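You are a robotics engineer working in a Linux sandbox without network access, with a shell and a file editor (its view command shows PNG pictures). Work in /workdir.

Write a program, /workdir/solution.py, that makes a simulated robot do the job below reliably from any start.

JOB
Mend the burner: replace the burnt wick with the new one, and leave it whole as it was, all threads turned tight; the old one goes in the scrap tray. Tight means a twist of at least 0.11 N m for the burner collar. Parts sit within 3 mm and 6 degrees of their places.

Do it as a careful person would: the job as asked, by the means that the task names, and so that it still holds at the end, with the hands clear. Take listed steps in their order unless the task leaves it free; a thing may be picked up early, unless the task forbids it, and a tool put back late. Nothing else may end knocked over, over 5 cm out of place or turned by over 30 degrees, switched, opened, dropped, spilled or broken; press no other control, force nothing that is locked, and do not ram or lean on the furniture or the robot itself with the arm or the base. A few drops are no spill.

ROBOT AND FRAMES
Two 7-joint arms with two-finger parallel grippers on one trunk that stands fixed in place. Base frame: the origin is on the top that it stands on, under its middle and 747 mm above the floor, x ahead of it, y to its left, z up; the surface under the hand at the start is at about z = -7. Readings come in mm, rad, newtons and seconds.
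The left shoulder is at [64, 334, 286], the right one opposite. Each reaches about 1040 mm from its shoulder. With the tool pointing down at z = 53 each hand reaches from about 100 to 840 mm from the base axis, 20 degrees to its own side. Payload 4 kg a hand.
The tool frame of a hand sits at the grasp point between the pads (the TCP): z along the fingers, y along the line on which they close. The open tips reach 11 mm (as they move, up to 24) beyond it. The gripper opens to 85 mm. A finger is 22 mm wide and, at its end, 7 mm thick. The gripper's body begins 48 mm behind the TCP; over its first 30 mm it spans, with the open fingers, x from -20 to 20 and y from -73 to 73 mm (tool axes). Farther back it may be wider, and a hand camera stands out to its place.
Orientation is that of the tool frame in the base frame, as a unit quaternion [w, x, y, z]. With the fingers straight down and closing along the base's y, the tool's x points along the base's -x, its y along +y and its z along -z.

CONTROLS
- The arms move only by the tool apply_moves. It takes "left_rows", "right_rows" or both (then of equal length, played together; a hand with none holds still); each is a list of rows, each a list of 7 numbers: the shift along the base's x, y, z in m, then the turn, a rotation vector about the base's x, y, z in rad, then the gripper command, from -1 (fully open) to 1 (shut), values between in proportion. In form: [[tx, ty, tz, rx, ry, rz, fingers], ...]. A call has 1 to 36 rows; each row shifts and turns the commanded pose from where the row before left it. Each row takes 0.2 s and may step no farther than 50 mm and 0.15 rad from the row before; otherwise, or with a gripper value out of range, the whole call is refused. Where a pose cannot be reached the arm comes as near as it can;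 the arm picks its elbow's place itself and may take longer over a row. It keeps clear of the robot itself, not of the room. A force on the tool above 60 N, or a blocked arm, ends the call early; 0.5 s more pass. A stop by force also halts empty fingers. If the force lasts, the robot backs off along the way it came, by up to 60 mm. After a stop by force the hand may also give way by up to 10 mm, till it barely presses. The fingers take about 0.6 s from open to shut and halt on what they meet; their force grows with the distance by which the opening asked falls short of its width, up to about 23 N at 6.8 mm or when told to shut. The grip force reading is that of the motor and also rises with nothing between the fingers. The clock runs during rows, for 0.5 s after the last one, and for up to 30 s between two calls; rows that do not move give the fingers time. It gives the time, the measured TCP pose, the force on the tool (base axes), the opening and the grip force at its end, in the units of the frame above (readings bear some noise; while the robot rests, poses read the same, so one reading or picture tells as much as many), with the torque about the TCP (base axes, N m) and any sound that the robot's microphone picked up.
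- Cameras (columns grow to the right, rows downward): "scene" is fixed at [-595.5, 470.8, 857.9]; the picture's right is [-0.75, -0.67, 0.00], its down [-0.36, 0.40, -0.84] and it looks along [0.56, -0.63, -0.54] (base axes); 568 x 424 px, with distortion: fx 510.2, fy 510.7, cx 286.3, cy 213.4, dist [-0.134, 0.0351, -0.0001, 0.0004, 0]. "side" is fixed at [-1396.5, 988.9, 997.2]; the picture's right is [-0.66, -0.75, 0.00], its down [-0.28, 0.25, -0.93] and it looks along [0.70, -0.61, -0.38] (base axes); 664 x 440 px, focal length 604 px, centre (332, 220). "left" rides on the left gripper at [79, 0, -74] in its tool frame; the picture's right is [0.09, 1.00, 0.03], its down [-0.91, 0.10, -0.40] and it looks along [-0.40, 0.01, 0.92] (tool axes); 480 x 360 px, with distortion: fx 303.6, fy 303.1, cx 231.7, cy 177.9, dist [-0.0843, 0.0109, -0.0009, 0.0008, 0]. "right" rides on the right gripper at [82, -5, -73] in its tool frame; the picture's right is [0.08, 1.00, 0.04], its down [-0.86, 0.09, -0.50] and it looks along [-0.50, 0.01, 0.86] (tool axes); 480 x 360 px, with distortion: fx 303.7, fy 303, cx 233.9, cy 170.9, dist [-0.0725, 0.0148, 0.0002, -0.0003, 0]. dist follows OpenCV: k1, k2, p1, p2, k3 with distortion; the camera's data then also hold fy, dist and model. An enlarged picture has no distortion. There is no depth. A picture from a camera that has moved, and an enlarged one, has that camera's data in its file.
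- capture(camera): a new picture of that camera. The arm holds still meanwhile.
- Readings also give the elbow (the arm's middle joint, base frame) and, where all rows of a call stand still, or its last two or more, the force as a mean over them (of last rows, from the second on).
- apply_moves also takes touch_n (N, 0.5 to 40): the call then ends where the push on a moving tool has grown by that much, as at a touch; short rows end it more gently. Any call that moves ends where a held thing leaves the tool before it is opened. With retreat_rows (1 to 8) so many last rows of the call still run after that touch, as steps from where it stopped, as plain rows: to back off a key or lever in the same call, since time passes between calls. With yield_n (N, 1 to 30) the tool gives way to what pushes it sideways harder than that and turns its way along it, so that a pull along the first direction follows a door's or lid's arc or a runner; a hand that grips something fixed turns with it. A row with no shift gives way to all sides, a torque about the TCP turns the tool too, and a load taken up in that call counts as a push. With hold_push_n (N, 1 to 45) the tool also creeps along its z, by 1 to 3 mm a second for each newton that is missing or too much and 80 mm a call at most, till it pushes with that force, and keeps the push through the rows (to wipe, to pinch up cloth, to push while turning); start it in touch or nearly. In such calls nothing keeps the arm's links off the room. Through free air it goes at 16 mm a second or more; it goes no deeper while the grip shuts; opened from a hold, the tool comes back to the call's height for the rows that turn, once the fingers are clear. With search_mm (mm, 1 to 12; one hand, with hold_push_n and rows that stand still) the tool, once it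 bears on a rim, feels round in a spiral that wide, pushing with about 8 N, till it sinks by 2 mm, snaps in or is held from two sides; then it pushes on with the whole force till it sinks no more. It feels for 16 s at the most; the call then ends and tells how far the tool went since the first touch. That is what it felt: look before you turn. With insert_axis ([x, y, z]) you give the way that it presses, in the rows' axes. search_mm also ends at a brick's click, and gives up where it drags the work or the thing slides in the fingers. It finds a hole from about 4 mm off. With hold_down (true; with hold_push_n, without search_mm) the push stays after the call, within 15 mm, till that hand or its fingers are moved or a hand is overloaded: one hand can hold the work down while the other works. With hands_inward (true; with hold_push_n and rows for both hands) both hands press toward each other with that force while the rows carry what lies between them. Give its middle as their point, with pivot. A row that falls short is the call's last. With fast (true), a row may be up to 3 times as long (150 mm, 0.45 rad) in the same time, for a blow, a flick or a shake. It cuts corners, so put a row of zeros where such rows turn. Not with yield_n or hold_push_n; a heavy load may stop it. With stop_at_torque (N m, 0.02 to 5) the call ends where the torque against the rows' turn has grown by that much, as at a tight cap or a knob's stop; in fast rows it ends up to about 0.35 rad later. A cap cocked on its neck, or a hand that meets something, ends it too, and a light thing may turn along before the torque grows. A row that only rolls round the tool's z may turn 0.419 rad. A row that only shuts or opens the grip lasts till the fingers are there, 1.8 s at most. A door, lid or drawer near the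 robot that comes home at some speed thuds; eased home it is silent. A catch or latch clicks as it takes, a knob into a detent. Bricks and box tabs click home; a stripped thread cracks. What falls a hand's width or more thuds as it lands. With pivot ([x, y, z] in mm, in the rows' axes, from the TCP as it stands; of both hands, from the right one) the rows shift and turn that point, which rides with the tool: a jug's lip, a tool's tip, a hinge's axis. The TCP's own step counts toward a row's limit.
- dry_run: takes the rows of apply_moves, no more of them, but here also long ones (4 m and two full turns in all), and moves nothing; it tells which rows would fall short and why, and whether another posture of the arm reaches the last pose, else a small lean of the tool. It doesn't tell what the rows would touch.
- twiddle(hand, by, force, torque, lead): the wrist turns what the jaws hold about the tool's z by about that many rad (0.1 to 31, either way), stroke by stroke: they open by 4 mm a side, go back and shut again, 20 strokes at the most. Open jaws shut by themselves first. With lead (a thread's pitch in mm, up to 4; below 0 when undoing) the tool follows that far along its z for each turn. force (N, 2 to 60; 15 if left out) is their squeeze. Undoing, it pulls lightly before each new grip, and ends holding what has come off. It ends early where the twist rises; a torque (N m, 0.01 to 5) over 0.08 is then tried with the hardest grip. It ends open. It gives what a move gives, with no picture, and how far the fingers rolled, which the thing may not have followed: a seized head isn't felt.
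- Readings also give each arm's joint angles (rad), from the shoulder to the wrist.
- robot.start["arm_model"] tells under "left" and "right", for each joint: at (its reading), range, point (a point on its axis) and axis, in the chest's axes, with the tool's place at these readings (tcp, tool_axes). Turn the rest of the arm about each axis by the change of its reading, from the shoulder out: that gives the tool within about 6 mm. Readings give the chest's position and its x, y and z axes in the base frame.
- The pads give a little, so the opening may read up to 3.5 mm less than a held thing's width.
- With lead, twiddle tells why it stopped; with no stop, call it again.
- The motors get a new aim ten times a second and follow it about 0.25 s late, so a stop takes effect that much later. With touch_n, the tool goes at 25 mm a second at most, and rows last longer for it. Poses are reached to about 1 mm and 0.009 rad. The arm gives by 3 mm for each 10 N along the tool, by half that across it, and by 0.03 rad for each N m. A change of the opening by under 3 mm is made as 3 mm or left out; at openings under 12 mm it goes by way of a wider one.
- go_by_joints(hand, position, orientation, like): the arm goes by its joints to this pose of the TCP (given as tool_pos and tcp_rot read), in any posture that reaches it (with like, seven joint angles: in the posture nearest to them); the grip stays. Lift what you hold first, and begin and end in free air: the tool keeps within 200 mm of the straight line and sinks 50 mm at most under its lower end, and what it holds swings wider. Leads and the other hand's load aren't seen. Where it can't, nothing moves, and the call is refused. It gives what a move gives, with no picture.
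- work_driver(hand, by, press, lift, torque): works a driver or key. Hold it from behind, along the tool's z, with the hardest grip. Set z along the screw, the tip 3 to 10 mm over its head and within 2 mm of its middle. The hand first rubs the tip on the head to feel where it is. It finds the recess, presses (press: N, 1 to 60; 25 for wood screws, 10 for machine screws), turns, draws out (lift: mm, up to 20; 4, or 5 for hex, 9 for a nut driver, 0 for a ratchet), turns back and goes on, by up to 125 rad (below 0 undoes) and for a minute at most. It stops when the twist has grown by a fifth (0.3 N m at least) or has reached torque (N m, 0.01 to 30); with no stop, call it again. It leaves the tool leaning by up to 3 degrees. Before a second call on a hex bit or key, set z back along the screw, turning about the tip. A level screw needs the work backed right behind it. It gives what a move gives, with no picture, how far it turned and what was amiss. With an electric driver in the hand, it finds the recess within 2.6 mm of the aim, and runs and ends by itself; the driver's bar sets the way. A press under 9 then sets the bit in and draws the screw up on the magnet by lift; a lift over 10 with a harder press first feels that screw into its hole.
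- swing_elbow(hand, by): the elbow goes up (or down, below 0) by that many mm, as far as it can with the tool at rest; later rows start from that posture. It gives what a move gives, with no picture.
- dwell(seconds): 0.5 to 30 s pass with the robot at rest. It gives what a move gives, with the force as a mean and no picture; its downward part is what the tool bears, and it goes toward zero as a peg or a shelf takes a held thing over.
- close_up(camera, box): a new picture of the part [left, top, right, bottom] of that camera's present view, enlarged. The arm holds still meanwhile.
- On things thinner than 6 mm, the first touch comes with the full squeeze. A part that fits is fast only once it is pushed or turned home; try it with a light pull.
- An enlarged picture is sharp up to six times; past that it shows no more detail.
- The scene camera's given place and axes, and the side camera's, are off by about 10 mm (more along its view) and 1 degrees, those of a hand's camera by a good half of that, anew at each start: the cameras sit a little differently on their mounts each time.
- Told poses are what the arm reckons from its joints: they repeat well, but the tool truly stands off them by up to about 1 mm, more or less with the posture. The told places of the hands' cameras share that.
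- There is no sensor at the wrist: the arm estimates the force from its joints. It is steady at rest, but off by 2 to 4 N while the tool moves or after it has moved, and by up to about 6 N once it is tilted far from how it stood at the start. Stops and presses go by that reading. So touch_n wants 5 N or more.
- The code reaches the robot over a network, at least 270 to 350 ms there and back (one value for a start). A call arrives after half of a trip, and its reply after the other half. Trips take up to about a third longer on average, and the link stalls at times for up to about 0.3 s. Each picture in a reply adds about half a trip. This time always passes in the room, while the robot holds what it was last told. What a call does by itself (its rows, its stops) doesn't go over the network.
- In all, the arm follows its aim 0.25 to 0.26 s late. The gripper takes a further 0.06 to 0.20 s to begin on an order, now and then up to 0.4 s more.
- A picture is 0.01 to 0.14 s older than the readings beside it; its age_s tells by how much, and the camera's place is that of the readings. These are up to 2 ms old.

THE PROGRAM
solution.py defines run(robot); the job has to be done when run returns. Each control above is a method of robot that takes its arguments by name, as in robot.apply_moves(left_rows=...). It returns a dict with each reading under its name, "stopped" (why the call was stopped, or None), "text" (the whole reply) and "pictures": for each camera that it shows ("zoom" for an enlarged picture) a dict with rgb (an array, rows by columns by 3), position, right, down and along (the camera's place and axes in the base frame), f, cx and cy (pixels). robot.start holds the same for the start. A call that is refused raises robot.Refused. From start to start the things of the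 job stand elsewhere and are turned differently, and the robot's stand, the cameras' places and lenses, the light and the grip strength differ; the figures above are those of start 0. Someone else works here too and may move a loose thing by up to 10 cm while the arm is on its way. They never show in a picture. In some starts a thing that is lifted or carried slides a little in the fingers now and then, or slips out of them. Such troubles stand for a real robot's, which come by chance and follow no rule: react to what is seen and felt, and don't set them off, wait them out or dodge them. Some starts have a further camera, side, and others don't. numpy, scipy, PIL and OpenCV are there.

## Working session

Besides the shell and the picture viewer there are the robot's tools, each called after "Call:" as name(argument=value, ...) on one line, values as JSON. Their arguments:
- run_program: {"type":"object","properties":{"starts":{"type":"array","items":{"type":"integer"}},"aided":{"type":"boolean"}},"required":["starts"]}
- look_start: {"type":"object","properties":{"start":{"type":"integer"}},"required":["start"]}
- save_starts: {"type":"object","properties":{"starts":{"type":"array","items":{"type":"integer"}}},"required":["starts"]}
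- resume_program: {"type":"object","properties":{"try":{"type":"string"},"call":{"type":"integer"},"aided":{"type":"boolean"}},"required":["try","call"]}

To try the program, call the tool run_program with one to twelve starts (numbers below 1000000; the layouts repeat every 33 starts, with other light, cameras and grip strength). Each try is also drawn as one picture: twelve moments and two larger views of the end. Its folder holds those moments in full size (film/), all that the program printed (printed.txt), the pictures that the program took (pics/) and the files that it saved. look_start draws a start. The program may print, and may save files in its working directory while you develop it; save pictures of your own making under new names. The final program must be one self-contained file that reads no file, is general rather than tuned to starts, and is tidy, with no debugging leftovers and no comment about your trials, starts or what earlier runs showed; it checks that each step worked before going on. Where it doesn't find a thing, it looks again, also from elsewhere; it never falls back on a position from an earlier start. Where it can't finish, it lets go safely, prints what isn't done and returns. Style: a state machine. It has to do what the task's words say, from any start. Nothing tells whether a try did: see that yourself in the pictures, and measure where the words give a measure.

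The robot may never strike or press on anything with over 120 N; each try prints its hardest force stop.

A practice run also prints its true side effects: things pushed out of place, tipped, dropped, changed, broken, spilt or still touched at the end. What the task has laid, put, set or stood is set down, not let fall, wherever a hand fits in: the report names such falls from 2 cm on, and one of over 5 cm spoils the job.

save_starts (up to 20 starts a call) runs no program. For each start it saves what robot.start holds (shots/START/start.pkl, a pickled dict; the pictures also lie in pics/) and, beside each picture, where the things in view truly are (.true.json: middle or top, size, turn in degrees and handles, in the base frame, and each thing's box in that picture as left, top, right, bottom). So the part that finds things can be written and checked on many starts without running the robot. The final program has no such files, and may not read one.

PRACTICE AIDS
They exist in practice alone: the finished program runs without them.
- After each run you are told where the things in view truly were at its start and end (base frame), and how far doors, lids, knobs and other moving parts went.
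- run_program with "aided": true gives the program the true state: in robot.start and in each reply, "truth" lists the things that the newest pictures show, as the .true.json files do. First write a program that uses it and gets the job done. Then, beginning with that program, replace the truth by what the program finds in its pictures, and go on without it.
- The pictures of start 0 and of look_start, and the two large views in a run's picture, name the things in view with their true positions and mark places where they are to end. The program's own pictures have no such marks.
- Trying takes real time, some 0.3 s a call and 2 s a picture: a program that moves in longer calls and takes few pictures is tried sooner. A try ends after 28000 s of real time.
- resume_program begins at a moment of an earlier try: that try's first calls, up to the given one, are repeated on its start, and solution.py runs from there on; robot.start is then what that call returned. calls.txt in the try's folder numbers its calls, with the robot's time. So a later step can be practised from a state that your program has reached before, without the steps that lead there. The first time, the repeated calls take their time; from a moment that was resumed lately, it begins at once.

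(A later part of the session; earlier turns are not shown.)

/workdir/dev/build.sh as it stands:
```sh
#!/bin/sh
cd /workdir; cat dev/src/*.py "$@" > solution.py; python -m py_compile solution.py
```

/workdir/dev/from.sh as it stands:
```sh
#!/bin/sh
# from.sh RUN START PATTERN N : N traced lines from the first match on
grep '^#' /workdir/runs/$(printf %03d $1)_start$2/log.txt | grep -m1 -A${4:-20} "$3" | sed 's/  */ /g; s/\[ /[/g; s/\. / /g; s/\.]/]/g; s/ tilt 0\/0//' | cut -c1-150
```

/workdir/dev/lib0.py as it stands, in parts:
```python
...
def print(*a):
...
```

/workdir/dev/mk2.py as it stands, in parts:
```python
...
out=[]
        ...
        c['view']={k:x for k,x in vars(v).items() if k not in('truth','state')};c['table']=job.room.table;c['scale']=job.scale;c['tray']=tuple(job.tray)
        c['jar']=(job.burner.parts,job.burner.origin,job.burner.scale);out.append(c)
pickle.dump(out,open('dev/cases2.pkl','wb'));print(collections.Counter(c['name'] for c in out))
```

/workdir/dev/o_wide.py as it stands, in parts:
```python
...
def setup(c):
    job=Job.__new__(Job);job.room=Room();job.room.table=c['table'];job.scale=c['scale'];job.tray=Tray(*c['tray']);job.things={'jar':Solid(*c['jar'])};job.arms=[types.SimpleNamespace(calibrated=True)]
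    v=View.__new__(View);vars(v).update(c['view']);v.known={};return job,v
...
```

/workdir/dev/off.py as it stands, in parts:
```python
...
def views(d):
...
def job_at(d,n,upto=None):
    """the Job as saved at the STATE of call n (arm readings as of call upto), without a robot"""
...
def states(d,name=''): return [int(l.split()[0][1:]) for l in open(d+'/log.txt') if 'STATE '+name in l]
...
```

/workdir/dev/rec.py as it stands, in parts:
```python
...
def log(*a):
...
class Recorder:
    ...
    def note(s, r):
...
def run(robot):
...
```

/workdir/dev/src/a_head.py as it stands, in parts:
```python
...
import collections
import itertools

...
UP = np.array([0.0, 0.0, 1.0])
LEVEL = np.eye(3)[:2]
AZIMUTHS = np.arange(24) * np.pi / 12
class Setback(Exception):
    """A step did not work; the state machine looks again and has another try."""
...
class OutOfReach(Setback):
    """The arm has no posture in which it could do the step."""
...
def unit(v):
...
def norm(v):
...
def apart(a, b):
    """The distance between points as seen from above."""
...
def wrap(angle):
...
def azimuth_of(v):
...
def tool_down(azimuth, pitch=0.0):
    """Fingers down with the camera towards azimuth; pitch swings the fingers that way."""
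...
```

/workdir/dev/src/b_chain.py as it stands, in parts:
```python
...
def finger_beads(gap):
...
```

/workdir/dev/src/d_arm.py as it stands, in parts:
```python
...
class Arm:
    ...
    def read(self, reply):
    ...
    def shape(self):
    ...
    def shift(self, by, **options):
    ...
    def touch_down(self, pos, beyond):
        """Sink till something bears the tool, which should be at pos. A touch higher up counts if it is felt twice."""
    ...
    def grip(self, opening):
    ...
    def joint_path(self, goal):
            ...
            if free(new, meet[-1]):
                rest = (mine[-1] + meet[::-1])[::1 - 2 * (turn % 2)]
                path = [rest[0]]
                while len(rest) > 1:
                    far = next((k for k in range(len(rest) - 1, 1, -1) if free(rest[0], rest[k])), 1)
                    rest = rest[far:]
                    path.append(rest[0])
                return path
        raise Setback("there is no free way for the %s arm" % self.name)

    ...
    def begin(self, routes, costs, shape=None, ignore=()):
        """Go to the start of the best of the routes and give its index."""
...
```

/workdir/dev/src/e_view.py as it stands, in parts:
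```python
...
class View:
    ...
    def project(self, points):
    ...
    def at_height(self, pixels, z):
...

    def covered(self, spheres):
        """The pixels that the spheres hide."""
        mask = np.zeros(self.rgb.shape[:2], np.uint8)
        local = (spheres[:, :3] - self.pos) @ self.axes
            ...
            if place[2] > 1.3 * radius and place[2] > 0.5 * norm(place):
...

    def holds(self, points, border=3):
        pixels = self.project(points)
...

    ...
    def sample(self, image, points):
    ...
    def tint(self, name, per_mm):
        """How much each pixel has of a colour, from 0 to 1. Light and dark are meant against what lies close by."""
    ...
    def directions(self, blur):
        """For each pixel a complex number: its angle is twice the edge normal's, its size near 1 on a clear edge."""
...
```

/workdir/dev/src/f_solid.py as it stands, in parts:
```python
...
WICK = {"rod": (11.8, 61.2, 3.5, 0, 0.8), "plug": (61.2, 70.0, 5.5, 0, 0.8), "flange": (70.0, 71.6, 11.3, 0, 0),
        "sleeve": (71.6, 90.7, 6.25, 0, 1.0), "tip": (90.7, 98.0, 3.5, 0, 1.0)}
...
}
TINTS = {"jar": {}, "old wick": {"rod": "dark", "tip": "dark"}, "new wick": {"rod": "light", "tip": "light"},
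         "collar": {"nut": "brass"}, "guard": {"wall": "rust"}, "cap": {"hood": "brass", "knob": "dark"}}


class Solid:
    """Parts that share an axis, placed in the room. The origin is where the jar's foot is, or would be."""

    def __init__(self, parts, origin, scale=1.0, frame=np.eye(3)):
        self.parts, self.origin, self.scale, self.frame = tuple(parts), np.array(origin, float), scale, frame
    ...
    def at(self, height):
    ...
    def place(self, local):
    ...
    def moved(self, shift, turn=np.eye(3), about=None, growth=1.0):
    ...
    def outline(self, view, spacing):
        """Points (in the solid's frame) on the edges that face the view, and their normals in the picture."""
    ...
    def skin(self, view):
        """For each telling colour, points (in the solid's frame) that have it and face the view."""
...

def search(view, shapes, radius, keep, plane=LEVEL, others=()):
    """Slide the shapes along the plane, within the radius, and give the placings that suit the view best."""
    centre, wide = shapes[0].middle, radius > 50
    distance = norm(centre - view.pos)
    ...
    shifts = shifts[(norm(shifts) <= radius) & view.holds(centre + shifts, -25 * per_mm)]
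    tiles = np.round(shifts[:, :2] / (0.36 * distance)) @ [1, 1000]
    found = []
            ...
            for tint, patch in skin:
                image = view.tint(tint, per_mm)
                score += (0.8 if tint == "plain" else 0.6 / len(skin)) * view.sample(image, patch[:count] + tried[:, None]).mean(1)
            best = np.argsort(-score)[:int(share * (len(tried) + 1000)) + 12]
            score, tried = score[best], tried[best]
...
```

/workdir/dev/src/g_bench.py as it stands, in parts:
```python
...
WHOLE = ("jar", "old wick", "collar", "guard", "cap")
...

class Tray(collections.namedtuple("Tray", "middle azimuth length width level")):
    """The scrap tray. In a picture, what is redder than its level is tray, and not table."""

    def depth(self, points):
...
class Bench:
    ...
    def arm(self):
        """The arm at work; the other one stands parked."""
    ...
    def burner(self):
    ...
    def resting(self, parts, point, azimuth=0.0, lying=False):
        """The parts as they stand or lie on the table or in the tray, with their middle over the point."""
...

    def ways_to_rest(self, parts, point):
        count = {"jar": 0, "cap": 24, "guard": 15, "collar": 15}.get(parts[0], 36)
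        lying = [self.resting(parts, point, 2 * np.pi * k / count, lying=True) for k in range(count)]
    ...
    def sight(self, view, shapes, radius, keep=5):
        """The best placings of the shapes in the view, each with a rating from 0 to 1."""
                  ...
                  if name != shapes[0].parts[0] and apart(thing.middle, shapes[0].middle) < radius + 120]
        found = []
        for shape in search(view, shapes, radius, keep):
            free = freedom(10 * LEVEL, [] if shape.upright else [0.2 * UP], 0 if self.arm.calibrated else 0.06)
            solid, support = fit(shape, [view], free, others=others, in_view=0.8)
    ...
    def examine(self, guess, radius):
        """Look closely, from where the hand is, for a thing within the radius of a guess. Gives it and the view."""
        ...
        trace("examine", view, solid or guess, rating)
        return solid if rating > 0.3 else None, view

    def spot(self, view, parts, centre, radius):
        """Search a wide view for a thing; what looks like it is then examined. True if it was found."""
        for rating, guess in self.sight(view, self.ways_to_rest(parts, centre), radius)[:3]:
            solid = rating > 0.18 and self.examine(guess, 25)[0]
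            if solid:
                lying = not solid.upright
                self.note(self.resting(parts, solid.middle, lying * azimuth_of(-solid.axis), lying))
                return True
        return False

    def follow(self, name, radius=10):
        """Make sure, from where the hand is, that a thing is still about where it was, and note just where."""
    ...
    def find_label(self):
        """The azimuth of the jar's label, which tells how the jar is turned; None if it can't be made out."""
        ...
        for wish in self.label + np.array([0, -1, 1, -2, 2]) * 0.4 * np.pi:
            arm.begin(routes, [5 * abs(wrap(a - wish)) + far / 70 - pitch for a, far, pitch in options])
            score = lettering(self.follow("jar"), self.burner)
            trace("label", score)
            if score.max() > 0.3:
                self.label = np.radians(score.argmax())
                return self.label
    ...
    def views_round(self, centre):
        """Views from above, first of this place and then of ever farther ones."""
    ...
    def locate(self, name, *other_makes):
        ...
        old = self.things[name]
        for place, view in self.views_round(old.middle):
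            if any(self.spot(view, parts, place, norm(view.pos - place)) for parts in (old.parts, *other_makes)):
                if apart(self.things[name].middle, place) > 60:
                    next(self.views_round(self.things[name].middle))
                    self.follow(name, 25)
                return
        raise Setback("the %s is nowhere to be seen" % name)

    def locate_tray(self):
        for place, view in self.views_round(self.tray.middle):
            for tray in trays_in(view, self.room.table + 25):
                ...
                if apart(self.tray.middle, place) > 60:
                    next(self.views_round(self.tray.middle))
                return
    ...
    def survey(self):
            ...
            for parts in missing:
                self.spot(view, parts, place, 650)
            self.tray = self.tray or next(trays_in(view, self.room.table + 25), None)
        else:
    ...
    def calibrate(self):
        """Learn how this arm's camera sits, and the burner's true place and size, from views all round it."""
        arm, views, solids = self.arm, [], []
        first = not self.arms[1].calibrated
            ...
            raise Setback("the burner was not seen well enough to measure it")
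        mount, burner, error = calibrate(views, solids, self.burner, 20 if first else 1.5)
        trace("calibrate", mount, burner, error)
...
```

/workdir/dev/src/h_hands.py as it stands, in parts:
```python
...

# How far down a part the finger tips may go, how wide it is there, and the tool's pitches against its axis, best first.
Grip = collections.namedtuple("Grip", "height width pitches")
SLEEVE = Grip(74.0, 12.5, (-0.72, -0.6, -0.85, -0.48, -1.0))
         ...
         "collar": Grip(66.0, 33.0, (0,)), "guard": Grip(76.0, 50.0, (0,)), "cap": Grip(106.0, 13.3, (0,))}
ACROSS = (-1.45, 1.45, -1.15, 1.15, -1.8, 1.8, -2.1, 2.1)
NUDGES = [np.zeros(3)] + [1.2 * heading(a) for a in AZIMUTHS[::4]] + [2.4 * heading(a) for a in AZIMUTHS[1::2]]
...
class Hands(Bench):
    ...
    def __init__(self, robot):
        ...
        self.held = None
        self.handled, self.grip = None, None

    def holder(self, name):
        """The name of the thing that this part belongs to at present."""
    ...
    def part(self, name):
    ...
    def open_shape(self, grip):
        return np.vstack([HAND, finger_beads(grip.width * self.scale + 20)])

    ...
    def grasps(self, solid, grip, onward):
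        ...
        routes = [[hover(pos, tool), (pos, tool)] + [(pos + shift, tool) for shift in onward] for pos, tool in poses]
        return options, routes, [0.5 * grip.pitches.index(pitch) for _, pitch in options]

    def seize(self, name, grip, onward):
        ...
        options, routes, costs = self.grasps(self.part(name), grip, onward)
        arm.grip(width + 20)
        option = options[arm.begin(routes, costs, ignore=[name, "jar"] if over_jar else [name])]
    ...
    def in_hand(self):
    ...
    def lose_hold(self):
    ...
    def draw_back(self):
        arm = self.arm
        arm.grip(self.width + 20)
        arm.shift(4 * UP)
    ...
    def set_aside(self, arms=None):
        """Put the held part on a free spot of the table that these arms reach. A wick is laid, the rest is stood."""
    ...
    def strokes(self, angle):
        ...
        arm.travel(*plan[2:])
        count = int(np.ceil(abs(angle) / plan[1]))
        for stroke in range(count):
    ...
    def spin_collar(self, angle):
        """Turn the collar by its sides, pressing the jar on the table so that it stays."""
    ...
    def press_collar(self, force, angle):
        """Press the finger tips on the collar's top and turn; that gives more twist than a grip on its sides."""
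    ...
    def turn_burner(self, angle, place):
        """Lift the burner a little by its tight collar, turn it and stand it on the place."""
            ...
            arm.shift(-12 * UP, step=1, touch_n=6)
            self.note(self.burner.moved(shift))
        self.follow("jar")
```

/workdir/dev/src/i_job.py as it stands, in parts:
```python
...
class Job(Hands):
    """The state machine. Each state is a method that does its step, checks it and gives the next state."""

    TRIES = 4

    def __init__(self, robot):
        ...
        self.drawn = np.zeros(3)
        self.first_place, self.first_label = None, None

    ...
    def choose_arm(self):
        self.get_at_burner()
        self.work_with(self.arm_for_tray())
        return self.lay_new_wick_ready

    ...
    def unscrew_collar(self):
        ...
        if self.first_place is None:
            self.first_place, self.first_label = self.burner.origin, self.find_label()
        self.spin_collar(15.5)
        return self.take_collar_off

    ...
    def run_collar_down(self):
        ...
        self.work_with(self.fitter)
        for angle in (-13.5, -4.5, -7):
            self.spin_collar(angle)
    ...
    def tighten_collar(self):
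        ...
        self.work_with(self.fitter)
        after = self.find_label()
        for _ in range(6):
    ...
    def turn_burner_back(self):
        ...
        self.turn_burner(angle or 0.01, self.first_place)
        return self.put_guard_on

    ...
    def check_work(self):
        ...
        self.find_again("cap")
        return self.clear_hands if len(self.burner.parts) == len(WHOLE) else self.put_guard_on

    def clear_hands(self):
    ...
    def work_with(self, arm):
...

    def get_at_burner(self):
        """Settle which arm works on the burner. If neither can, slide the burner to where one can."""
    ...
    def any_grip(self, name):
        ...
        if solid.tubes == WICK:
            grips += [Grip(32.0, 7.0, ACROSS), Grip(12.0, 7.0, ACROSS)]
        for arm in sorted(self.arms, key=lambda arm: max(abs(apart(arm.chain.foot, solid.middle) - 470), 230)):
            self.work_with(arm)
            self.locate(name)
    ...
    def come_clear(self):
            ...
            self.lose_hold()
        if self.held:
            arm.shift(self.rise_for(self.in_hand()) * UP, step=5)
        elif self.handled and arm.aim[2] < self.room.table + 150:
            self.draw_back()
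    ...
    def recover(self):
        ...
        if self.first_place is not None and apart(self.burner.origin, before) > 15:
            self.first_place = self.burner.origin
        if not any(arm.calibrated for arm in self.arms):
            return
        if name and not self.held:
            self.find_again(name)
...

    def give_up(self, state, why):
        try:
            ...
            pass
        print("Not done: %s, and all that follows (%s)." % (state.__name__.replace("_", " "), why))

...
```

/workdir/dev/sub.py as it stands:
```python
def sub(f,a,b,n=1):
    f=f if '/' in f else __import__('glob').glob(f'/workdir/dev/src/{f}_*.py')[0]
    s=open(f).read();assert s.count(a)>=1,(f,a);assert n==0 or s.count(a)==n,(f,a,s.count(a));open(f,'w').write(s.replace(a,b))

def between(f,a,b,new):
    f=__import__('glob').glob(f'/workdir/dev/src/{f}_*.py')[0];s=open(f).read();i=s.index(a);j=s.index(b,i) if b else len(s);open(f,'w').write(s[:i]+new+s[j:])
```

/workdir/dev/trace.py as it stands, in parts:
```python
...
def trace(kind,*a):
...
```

View /workdir/pics/m1.png

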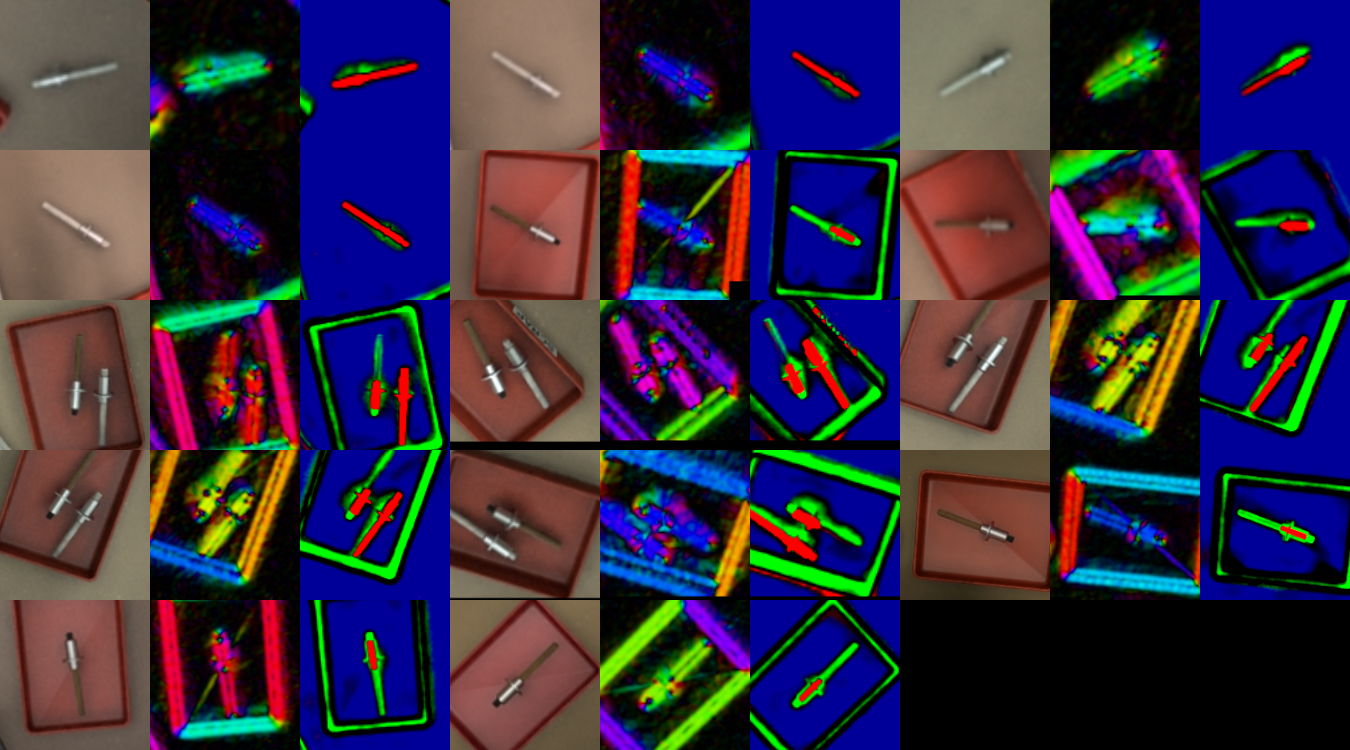

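```bash
cd /workdir && cp -r dev/src bak/src034 && cd dev && python - <<'E'
from sub import *
sub('f','''TINTS = {"jar": {}, "old wick": {"rod": "dark", "tip": "dark"}, "new wick": {"rod": "light", "tip": "light"},
         "collar": {"nut": "brass"}, "guard": {"wall": "rust"}, "cap": {"hood": "brass", "knob": "dark"}}''',
'''TINTS = {
    "jar": {},
    "old wick": {"rod": "dark", "sleeve": "light", "tip": "dark"},
    "new wick": {"rod": "light", "sleeve": "light", "tip": "light"},
    "collar": {"nut": "brass"},
    "guard": {"wall": "rust"},
    "cap": {"hood": "brass", "knob": "dark"},
}''')
sub('f','''                image = view.tint(tint, per_mm)
                score += (0.8 if tint == "plain" else 0.6 / len(skin)) * view.sample(image, patch[:count] + tried[:, None]).mean(1)
''','''                weight = 0.7 if shape.tubes == WICK else 0.6 / len(skin)
                score += weight * view.sample(view.tint(tint, per_mm), patch[:count] + tried[:, None]).mean(1)
''')
E
cd ..; time OMP_NUM_THREADS=1 python dev/o_wide.py old new bad
```

```text
55 Counter({0: 40, -1: 11, 1: 2, 2: 2}) true [0.19 0.21 0.33] false [0.19 0.29 0.31]
20#98 k1 0.21/0.25 e3 d501; 11#74 k-1 0.00/0.28 e118 d334; 11#81 k-1 0.00/0.30 e110 d484; 21#96 k2 0.25/0.29 e7 d586; t9#83 k-1 0.00/0.16 e100 d580; 11#75 k-1 0.00/0.29 e117 d334; 11#82 k-1 0.00/0.27 e111 d483; 15#94 k-1 0.00/0.24 e192 d577; 15#439 k1 0.19/0.31 e2 d391; 15#449 k-1 0.00/0.16 e197 d400; 15#494 k2 0.20/0.30 e8 d464; 15#722 k-1 0.00/0.21 e72 d556; 26#113 k-1 0.00/0.18 e91 d602; 31#97 k-1 0.00/0.18 e199 d635; 31#692 k-1 0.00/0.20 e218 d457;
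real	2m43.999s
user	5m18.906s
sys	0m0.587s
```

View /workdir/pics/m1.png

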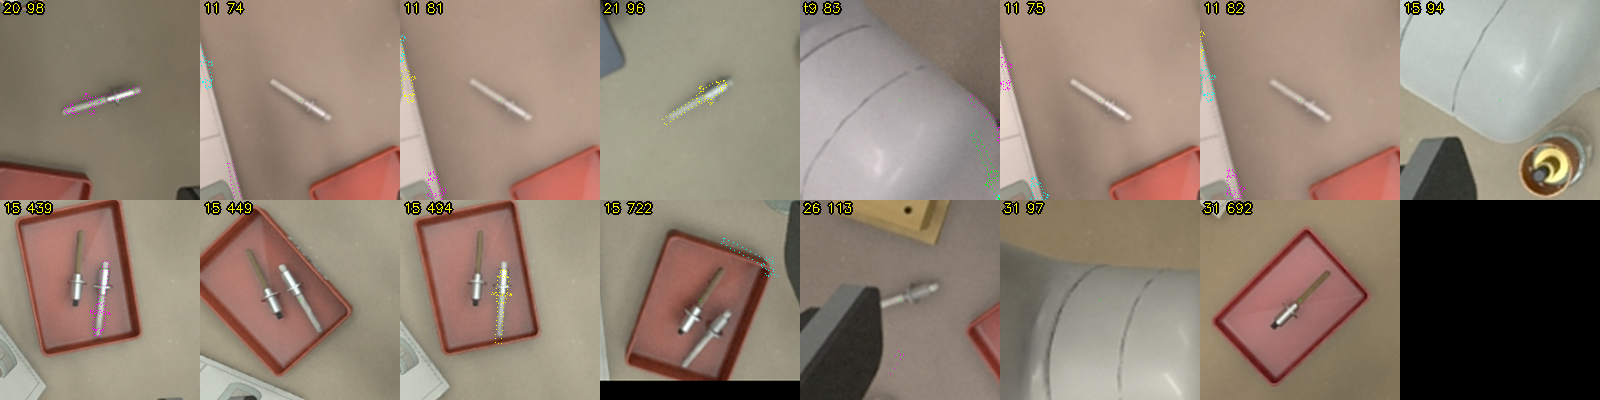

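```bash
cd /workdir && cat > dev/o1.py <<'E'
import sys;sys.argv=['','old','new','bad'];__name__='x'
exec(open('/workdir/dev/o_wide.py').read())
for c in cases:
    if (c['d'][-2:],c['n']) not in (('11',74),('31',692),('15',449),('15',722)): continue
    job,v=setup(c);T=np.array(c['t']['centre'],float);place=v.at_height(v.centre-[0,.15*v.f],job.room.table)
    pm=v.f/norm(place-v.pos);step=max(1.6/pm,2.5);fld=v.directions(.6*step*pm)
    def parts(s):
        l,n=s.outline(v,step);return np.array([(v.sample(fld,s.place(l))*(n@[1,-1j])**2).real.mean()]+[v.sample(v.tint(t,pm),s.place(p)).mean() for t,p in s.skin(v)])
    print(c['d'],c['n'],c['name'],apart(T,place))
    for s in search(v,job.ways_to_rest([c['name']],place),norm(v.pos-place),5)[:3]: print('  ',round(apart(s.middle,T)),parts(s))
    S=[job.resting([c['name']],T+[x,y,0],np.radians(c['t']['yaw']+a),True) for a in(90,-90,0,180) for x in(-2,0,2) for y in(-2,0,2)]
    s=max(S,key=lambda s:parts(s).sum());print('  true',parts(s),np.degrees(azimuth_of(s.axis)),s.middle-T)
E
python dev/o1.py
```

```text
runs/033_start11 74 new wick 8.739047284496188
   119 [0.1  0.79 0.97 1.   0.51]
   129 [0.01 0.89 1.   0.96 0.61]
   244 [0.   0.97 0.94 0.98 0.35]
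  true [-0.03  0.99  0.74  0.93  1.  ] 145.0 [ 2.   -2.    0.32]
runs/034_start15 449 new wick 110.07129582377974
   212 [0.   0.99 1.   1.   0.43]
   198 [0.   0.99 1.   1.   0.42]
   337 [0.   1.   0.89 0.99 0.41]
  true [0.04 0.97 1.   1.   0.58] -127.00000000000001 [ 0.    0.   -1.38]
runs/034_start15 722 old wick 273.2285631125405
   358 [0.   1.   0.87 0.88 0.49]
   201 [0.   0.94 0.91 0.95 0.32]
   405 [0.   0.74 0.96 0.89 0.48]
  true [0.18 0.74 0.68 0.82 0.57] 52.000000000000014 [ 0.    0.   -1.38]
runs/034_start31 692 old wick 0.4932411381781805
   286 [0.   0.9  0.72 0.96 0.54]
   277 [0.   0.75 1.   0.86 0.26]
   322 [0.1  0.28 0.86 0.88 0.58]
  true [0.   0.68 0.6  0.88 0.76] 101.0 [ 0.   -2.   -0.96]
```

```bash
cd /workdir && grep -n "covered" dev/src/*.py; cd dev && python - <<'E'
from sub import *
between('e','    def covered(self, spheres):','    def holds(','')
sub('f','''def search(view, shapes, radius, keep, plane=LEVEL, others=()):
    """Slide the shapes along the plane, within the radius, and give the placings that suit the view best."""
''','''def search(view, shapes, radius, keep, plane=LEVEL, others=(), screen=np.zeros((0, 3))):
    """Slide the shapes along the plane, within the radius, and give the placings that suit the view best.

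    The other solids may hide a part of a shape; no shape is sought behind the points of the screen.
    """
''')
sub('f','''    tiles = np.round(''','''    shifts = shifts[cKDTree(view.project(screen)).query(view.project(centre + shifts))[0] > 20 * per_mm]
    tiles = np.round(''')
sub('g','''        found = []
        for shape in search(view, shapes, radius, keep):
''','''        highest = max(shape.at(shape.top)[2] for shape in shapes) + 45 if radius > 50 else np.inf
        found = []
        for shape in search(view, shapes, radius, keep, screen=self.room.points[self.room.points[:, 2] > highest]):
''')
sub('g','''.get(parts[0], 36)''','''.get(parts[0], 45)''')
E
cd ..; python - <<'E'
s=open('/workdir/dev/mk2.py').read().replace("out.append(c)","c['points']=job_at(d,min([s for s in states(d) if s>c['n']]+[states(d)[-1]])).room.points;out.append(c)");open('/workdir/dev/mk2.py','w').write(s)
s=open('/workdir/dev/o_wide.py').read().replace("job.scale=c['scale'];","job.scale=c['scale'];job.room.points=c['points'];");open('/workdir/dev/o_wide.py','w').write(s)
E
python dev/mk2.py; time OMP_NUM_THREADS=1 python dev/o_wide.py old new bad
```

```text
dev/src/e_view.py:49:    def covered(self, spheres):
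Counter({'new wick': 111, 'old wick': 67, 'cap': 40, 'guard': 31, 'collar': 18})
55 Counter({0: 45, 1: 4, 2: 3, -1: 3}) true [0.19 0.26 0.34] false [0.19 0.3  0.37]
t2#90 k1 0.30/0.31 e3 d609; 20#98 k1 0.26/0.27 e2 d501; 11#74 k2 0.23/0.28 e1 d334; 11#81 k1 0.28/0.30 e1 d484; 21#96 k2 0.25/0.30 e7 d586; t9#83 k-1 0.00/0.15 e100 d580; 11#75 k2 0.23/0.26 e1 d334; 15#94 k-1 0.00/0.24 e193 d577; 15#494 k1 0.27/0.37 e0 d464; 31#97 k-1 0.00/0.23 e201 d635;
real	2m55.601s
user	5m42.599s
sys	0m0.387s
```

```bash
cd /workdir && cat > dev/ratings.py <<'E'
import glob,re,sys,collections,numpy as np
G=collections.defaultdict(list)
for r in sys.argv[1:]:
 for f in sorted(glob.glob(f'/workdir/runs/{int(r):03d}_start*/log.txt')):
  cal=False
  for l in open(f):
    cal|=' cal ' in l
    m=re.search(r'#(\d+) +see (.+?) (\d) \[.*?\] (\d\.\d\d) err \[(.*?)\].* (d\d+)',l)
    if m:
        e=np.hypot(*np.array(m[5].split(),float)[:2]);G[m[2],cal,e<(5 if cal else 30)].append((float(m[4]),f.split('/')[-2].replace('start','')[1:]+m[6]+('' if e<5 else 'e%d'%e)))
for k in sorted(G):
    v=sorted(G[k],reverse=not k[2]);print(*k,len(v),*['%.2f:%s'%x for x in v[:5]])
E
python dev/ratings.py 32 33 34; dev/from.sh 34 15 "STATE put_new_wick_in" 16; dev/from.sh 34 18 "STATE unscrew" 22 | grep -v "see jar"
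```

```text
cap True True 38 0.68:33_17d112 0.73:33_17d20 0.78:33_5d83 0.83:34_6d20 0.84:34_4d93
collar True True 36 0.79:33_5d33 0.81:33_12d44 0.81:33_12d60 0.81:33_21d39 0.82:33_9d44
guard True False 1 0.09:34_18d85e95
guard True True 43 0.56:34_18d87 0.73:34_15d33 0.81:33_17d106 0.81:33_5d24 0.82:34_18d88
jar False False 15 0.23:34_31d1e542 0.22:34_7d1e183 0.20:34_11d4e254 0.19:34_4d5e482 0.19:34_18d2e533
jar False True 232 0.17:34_16d1e7 0.20:34_31d4 0.29:32_2d7e10 0.31:33_9d2 0.39:33_17d10
jar True False 19 0.77:34_0d15e6 0.75:34_31d29e7 0.75:34_31d27e8 0.73:34_31d25e7 0.73:34_31d23e8
jar True True 749 0.28:34_31d97 0.34:33_17d41 0.34:33_17d89 0.34:33_9d51 0.35:32_25d52
new wick False False 71 0.28:34_26d6e248 0.27:34_31d8e368 0.26:34_31d2e463 0.26:34_18d4e218 0.26:34_11d1e722
new wick False True 22 0.46:34_15d6 0.49:33_17d6e9 0.52:33_9d4 0.55:33_11d5e9 0.56:34_0d4e12
new wick True False 68 0.59:33_0d15e8 0.58:33_0d49e7 0.58:33_0d47e7 0.56:34_0d14e7 0.56:33_0d51e7
new wick True True 74 0.41:32_25d43 0.45:33_12d50 0.45:34_15d20 0.48:33_12d13 0.49:34_0d26
old wick True False 65 0.35:34_11d123e347 0.34:34_11d122e33 0.32:34_11d140e346 0.31:34_26d92e40 0.29:34_7d75e36
old wick True True 43 0.56:33_12d48 0.57:33_17d118 0.57:34_26d96 0.59:34_6d79 0.60:34_11d151
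#391 STATE put_new_wick_in left t 805.1 cpu 97
#394 see new wick 1 [44 -140 1] 0.63 err [-0.2 0.9 -0.4] tilt 82/82 d55
#397 felt [1 0.3 -2.4] [-0.8 1.1 0.8]
#399 grip new wick -0.6
#401 held new wick 0.63 [-0.4 -0.2 1.4] -0.1 err [-0.4 0.4 -0.7] tilt 82/82 d56
#404 SETBACK put_new_wick_in stopped (left hand): the held thing left the tool; the commanded pose is now the measured 
#416 see jar 1 [141 -219 25] 0.56 err [0 1.7 -0.1] d57
#424 see new wick 1 [164 -63 1] 0.24 err [-56.5 -11.8 -4.4] tilt 82/82 d58
#432 see new wick 1 [236 -21 1] 0.21 err [15.3 30.2 -4.4] tilt 82/82 d59
#433 see new wick 1 [165 -65 1] 0.22 err [-56.2 -13.5 -4.4] tilt 82/82 d60
#434 see new wick 1 [121 -180 1] 0.16 err [-100.5 -128.9 -4.4] tilt 82/82 d61
#442 see new wick 1 [338 -181 4] 0.21 err [116.9 -130.4 -1.4] tilt 82/82 d62
#443 see new wick 1 [239 -22 4] 0.25 err [17.8 29.2 -1.4] tilt 82/82 d63
#444 see new wick 1 [201 -134 4] 0.16 err [-20.3 -83.4 -1.4] tilt 82/82 d64
#452 see new wick 1 [240 -23 1] 0.28 err [18.5 27.8 -4.4] tilt 82/82 d65
#453 see new wick 1 [162 -70 1] 0.22 err [-58.6 -18.7 -4.4] tilt 82/82 d66
#462 see new wick 1 [222 -50 1] 0.63 err [0.6 1 -4.4] tilt 82/82 d67
#188 STATE unscrew_collar left t 367.9 cpu 69
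#193 label 0.00 100 err -83.0
#195 label 0.07 202 err 19.0
#198 label 0.00 175 err -8.0
#205 label 0.99 182 err -1.0
#219 stroke [202.3 -236.3 81 ] F [0.6 -1 2.4] Tz -0.15 gap 31.2 | jar [202.0, -236.0, 30.0] -81.0 col [55.0, 69.0] 0 rel 172.0
#229 stroke [202.4 -235.5 81.8] F [4 -1.3 1.5] Tz -0.04 gap 31.2 | jar [202.0, -235.0, 30.0] -74.0 col [56.0, 69.0] 0 rel -18.0
#239 stroke [202.1 -235.2 79.8] F [1.6 -0.7 2.1] Tz 0.0 gap 31.2 | jar [202.0, -235.0, 30.0] -71.0 col [57.0, 70.0] 0 rel 156.0
#249 stroke [201.8 -233.5 80.3] F [2.8 1.1 -1.4] Tz -0.17 gap 31.2 | jar [202.0, -233.0, 30.0] -70.0 col [58.0, 71.0] 0 rel -27.0
#259 stroke [201.5 -234.3 82.1] F [2.8 -1.4 1.9] Tz -0.15 gap 30.8 | jar [201.0, -234.0, 30.0] -65.0 col [58.0, 72.0] 0 rel 144.0
#262 STATE take_collar_off left t 546.4 cpu 77
#268 grip collar -0.2
#270 lifted? 0.36 0.63
```

```bash
cd /workdir && cat > dev/slips.py <<'E'
import glob,pickle,sys,numpy as np
for r in sys.argv[1:]:
  for d in sorted(glob.glob(f'/workdir/runs/{int(r):03d}_start*')):
    C=pickle.load(open(d+'/record.pkl','rb'));S=[(int(l.split()[0][1:]),l.split()[2]) for l in open(d+'/log.txt') if ' STATE ' in l]
    for n,(name,k,x) in enumerate(C):
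        if isinstance(x,dict) and 'left the tool' in (x.get('stopped') or ''):
            h='left' if 'left hand' in x['stopped'] else 'right';g=max(m for m in range(n) if isinstance(C[m][2],dict) and isinstance(C[m-1][2],dict) and C[m][2].get(h+'_finger_gap',99)<C[m-1][2].get(h+'_finger_gap',0)-5)
            print(d[14:],n,[s for m,s in S if m<n][-1],name,'moved',np.round(np.subtract(x[h+'_tool_pos'],C[g][2][h+'_tool_pos'])),'z',x[h+'_tool_pos'][2],'dt %.0f'%(x['time']-C[g][2]['time']),x[h+'_contact_force'])
E
python dev/slips.py 32 33 34
```

```text
033_start11 183 take_guard_off apply_moves moved [-88. 159. -18.] z 68.1 dt 18 [-0.4, 1.1, -0.7]
033_start17 396 put_new_wick_in apply_moves moved [-0.  0. 55.] z 78.2 dt 4 [-0.2, 1.7, -0.8]
033_start5 491 put_cap_on apply_moves moved [ 0.  0. 20.] z 74.2 dt 2 [-0.3, -2.9, -2.1]
034_start11 522 tighten_collar apply_moves moved [-2. -4. -7.] z 88.8 dt 12 [1.1, 2.8, 2.7]
034_start15 404 put_new_wick_in go_by_joints moved [ 73.  23. 110.] z 129.4 dt 14 [-0.3, 0.2, -0.3]
```

```bash
cd /workdir/dev && python - <<'E'
from sub import *
# arm
sub('d','raise Setback("there is no free way for the %s arm" % self.name)','raise OutOfReach("there is no free way for the %s arm" % self.name)')
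# finding
sub('g','        return solid if rating > 0.3 else None, view','        return solid if rating > (0.27 if "jar" in guess.parts else 0.37) else None, view')
between('g','    def spot(self','    def follow(','''    def spot(self, view, parts, centre, radius):
        """Search a wide view for a thing; what looks like it is then examined. Gives the thing or None."""
        for rating, guess in self.sight(view, self.ways_to_rest(parts, centre), radius)[:4]:
            solid = rating > 0.17 and self.examine(self.settled(guess), 25)[0]
            if solid:
                return self.settled(solid)
        return None

''')
sub('g','''    def ways_to_rest(''','''    def settled(self, solid):
        return self.resting(solid.parts, solid.middle, 0 if solid.upright else azimuth_of(-solid.axis), not solid.upright)

    def ways_to_rest(''')
between('g','''        for place, view in self.views_round(old.middle):''','''        raise Setback("the %s is nowhere''','''        for place, view in self.views_round(old.middle):
            for parts in (old.parts, *other_makes):
                solid = self.spot(view, parts, place, norm(view.pos - place))
                if solid and apart(solid.middle, place) > 60:
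                    next(self.views_round(solid.middle), None)
                    solid = self.examine(solid, 25)[0]
                if solid:
                    self.note(solid)
                    return
''')
sub('g','next(self.views_round(self.tray.middle))','next(self.views_round(self.tray.middle), None)')
sub('g','''                self.spot(view, parts, place, 650)
''','''                if solid := self.spot(view, parts, place, 650):
                    self.note(solid)
''')
sub('g','''            arm.begin(routes, [5 * abs(wrap(a - wish)) + far / 70 - pitch for a, far, pitch in options])
''','''            try:
                arm.begin(routes, [5 * abs(wrap(a - wish)) + far / 70 - pitch for a, far, pitch in options])
            except OutOfReach:
                continue
''')
between('g','''        arm, views, solids = self.arm, [], []''','''        mount, burner, error = calibrate''','''        arm, views, solids, pitches = self.arm, [], [], []
        first = not self.arms[1].calibrated
        towards = azimuth_of(self.burner.origin - arm.chain.foot)
        for height, aside, tilt, wish in VIEWS_ALL_ROUND:
            usual = np.median(pitches) if tilt and pitches else 0
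            leans = [pitch for pitch in (0, 0.4, -0.4, 0.8, -0.8) if abs(pitch - usual) >= 0.8 * abs(tilt)]
            options, routes, costs = list(itertools.product(AZIMUTHS, (0, 50, 110), leans)), [], []
            for azimuth, farther, pitch in options:
                tool = tool_down(azimuth, pitch)
                routes.append([(self.burner.at(55) + tool @ [0, aside, -height - farther], tool)])
                costs.append(3 * abs(wrap(azimuth - towards - wish)) + farther / 25 + 6 * abs(pitch - usual - tilt))
            try:
                _, _, pitch = options[arm.begin(routes, costs)]
            except OutOfReach:
                continue
            solid, view = self.examine(self.burner, 42)
            if solid:
                views.append(view)
                solids.append(solid)
                pitches.append(pitch)
                if first:
                    self.note(self.resting(self.burner.parts, np.mean([s.middle for s in solids], axis=0)))
            elif not views:
                break
        if len(views) < 7 or np.ptp(pitches) < 0.3:
            raise Setback("the burner was not seen well enough to measure it")
''')
sub('g','''

class Tray(''','''# The TCP's distance from the burner and its shift to the side, the tool's pitch and its azimuth.
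VIEWS_ALL_ROUND = [(190, 0, 0, -2.1), (190, 0, 0, 0), (190, 0, 0, 2.1), (95, 0, 0, 2.1), (95, 0, 0, 0), (95, 0, 0, -2.1),
                   (140, 70, 0, -1), (140, -70, 0, -1), (140, 0, 0.4, 1), (140, 0, -0.4, 1.8)]


class Tray(''')
# hands
sub('h','''# How far down a part the finger tips may go, how wide it is there, and the tool's pitches against its axis, best first.
Grip = collections.namedtuple("Grip", "height width pitches")''','''# How far down a part the finger tips may go, how wide it is there, the tool's pitches against its axis (best first),
# and by how much the open fingers are wider than the part.
Grip = collections.namedtuple("Grip", "height width pitches play", defaults=[20.0])''')
sub('h','ACROSS = (-1.45, 1.45, -1.15, 1.15, -1.8, 1.8, -2.1, 2.1)','ACROSS = tuple(side * pitch for pitch in (1.45, 1.57, 1.3, 1.7, 1.15, 1.83, 1.96, 2.1) for side in (-1, 1))')
sub('h','finger_beads(grip.width * self.scale + 20)','finger_beads(grip.width * self.scale + grip.play)')
sub('h','[0.5 * grip.pitches.index(pitch) for _, pitch in options]','[2.5 * grip.pitches.index(pitch) / len(grip.pitches) for _, pitch in options]')
sub('h','        arm.grip(width + 20)','        arm.grip(width + grip.play)')
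sub('h','arm.grip(self.width + 20)','arm.grip(self.width + self.grip.play)',2)
sub('h','count = int(np.ceil(abs(angle) / plan[1]))','count = int(abs(angle) / plan[1]) + 1')
sub('h','''        self.handled, self.grip = None, None
''','''        self.handled, self.grip = None, None
        self.turned = 0.0
''')
sub('h','''            self.note(self.burner.moved(shift))
''','''            self.note(self.burner.moved(shift))
            self.label, self.turned = self.label + stroke, self.turned + stroke
''')
# job
sub('i','TRIES = 4','TRIES = 7')
sub('i','''            self.first_place, self.first_label = self.burner.origin, self.find_label()
        self.spin_collar(15.5)
''','''            self.first_place = self.burner.origin
            self.first_azimuth = self.jar_azimuth()
        self.spin_collar(self.THREAD)
''')
sub('i','self.first_place, self.first_label = None, None','self.first_place, self.first_azimuth = None, None')
sub('i','    TRIES = 7\n','    TRIES = 7\n    THREAD = 17.9\n')
sub('i','(-13.5, -4.5, -7)','(-self.THREAD, -4.5, -7)')
sub('i','self.spin_collar(15.5)','self.spin_collar(self.THREAD)')
between('i','        after = self.find_label()','        return self.put_guard_on','''        azimuths = [self.jar_azimuth()]
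        for force in (23, 23, 23, 23, 26, 29, 29):
            if apart(self.burner.origin, self.first_place) > 15:
                self.turn_burner(0, self.first_place)
            self.press_collar(force, -1.5)
            azimuths = [azimuth for azimuth in (*azimuths, self.jar_azimuth()) if azimuth is not None]
            if azimuths and wrap(azimuths[0] - azimuths[-1]) > 0.3:
                break
        else:
            print("The collar is turned down hard, but the jar was not seen to turn with it.")
        return self.turn_burner_back

    def turn_burner_back(self):
        self.work_with(self.fitter)
        self.turn_burner(0 if self.first_azimuth is None else wrap(self.first_azimuth - self.label), self.first_place)
''')
sub('i','''        return self.clear_hands if len(self.burner.parts) == len(WHOLE) else self.put_guard_on
''','''        return self.clear_hands if self.is_mended() and norm(self.drawn) <= 5 else self.put_guard_on
''')
sub('i','''    def get_at_burner(self):''','''    def is_mended(self):
        return {"new wick", "collar", "guard", "cap"} <= set(self.burner.parts)

    def jar_azimuth(self):
        """How the jar is turned, not counting the turns given to the whole burner to bring its label into view."""
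        if self.find_label() is None:
            self.turn_burner(-2.3, self.first_place)
            if self.find_label() is None:
                return None
        return self.label - self.turned

    def get_at_burner(self):''')
sub('i','''        self.get_at_burner()

    def find_again''','''        if not self.is_mended():
            self.get_at_burner()

    def find_again''')
sub('i','''            grips += [Grip(32.0, 7.0, ACROSS), Grip(12.0, 7.0, ACROSS)]
''','''            grips += [Grip(32.0, 7.0, ACROSS), Grip(12.0, 7.0, ACROSS)]
        grips += [grip._replace(play=7.0) for grip in grips]
''')
between('i','    def give_up(','        print("Not done','''    def free_hand(self):
        if self.held:
            self.set_aside()

    def let_go(self):
        """Lower what the hand still holds, right where it is."""
        if self.held:
            self.arm.touch_down(self.arm.aim + (self.room.table - self.in_hand().lowest) * UP, 5)
            self.lose_hold()
            self.draw_back()

    def give_up(self, state, why):
        for step in (self.come_clear, self.free_hand, self.let_go, self.clear_hands):
            with contextlib.suppress(Setback, self.arm.robot.Refused):
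                step()
''')
sub('i','''        if self.held:
            self.set_aside()
        if not self.is_mended''','''        self.free_hand()
        if not self.is_mended''')
sub('a','import itertools','import contextlib\nimport itertools')
E
cat > drop.py <<'E'


# ================= dev only: let go of the load now and then, to practise the recovery
class Dropper:
    def __init__(s, rec):
        s.rec=rec;s.Refused=rec.Refused;s.start=rec.start;s.job=None;s.left=3;s.last=None
        s.rng=np.random.default_rng(int(abs(sum(rec.start['right_tool_pos'])*10)))
    def __getattr__(s, name):
        f=getattr(s.rec,name)
        def call(**k):
            j=s.job
            if not(j and j.held and s.left and j.handled!='jar' and j.handled!=s.last and name=='go_by_joints' and s.rng.random()<0.3): return f(**k)
            m=j.arm;s.left-=1;s.last=j.handled
            v=(np.array(k['position'])-m.pos)*[1,1,0];near=apart(j.in_hand().middle,j.burner.origin)<15
            if near: m.shift(unit(v)*s.rng.uniform(4,45))
            else:
                m.read(f(**k));m.aim,m.aim_tool=m.pos,m.tool
                if apart(j.in_hand().middle,j.burner.origin)<15: m.shift(-unit(v)*s.rng.uniform(4,45))
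            trace('DROP',j.handled,j.in_hand().middle-j.burner.origin)
            o=m.opening;m.grip(j.width+12);m.opening=o
            r=dict(s.rec.apply_moves(**{m.name+'_rows':[[0]*6+[float(1-2*o/85)]]}));r['stopped']='dev drop';return r
        return call
def _inner_run(robot):
    d=Dropper(robot);d.job=Job(d);d.job.run()
E
cd ..
dev/build.sh dev/rec.py dev/trace.py
```

```text
(no output)
```

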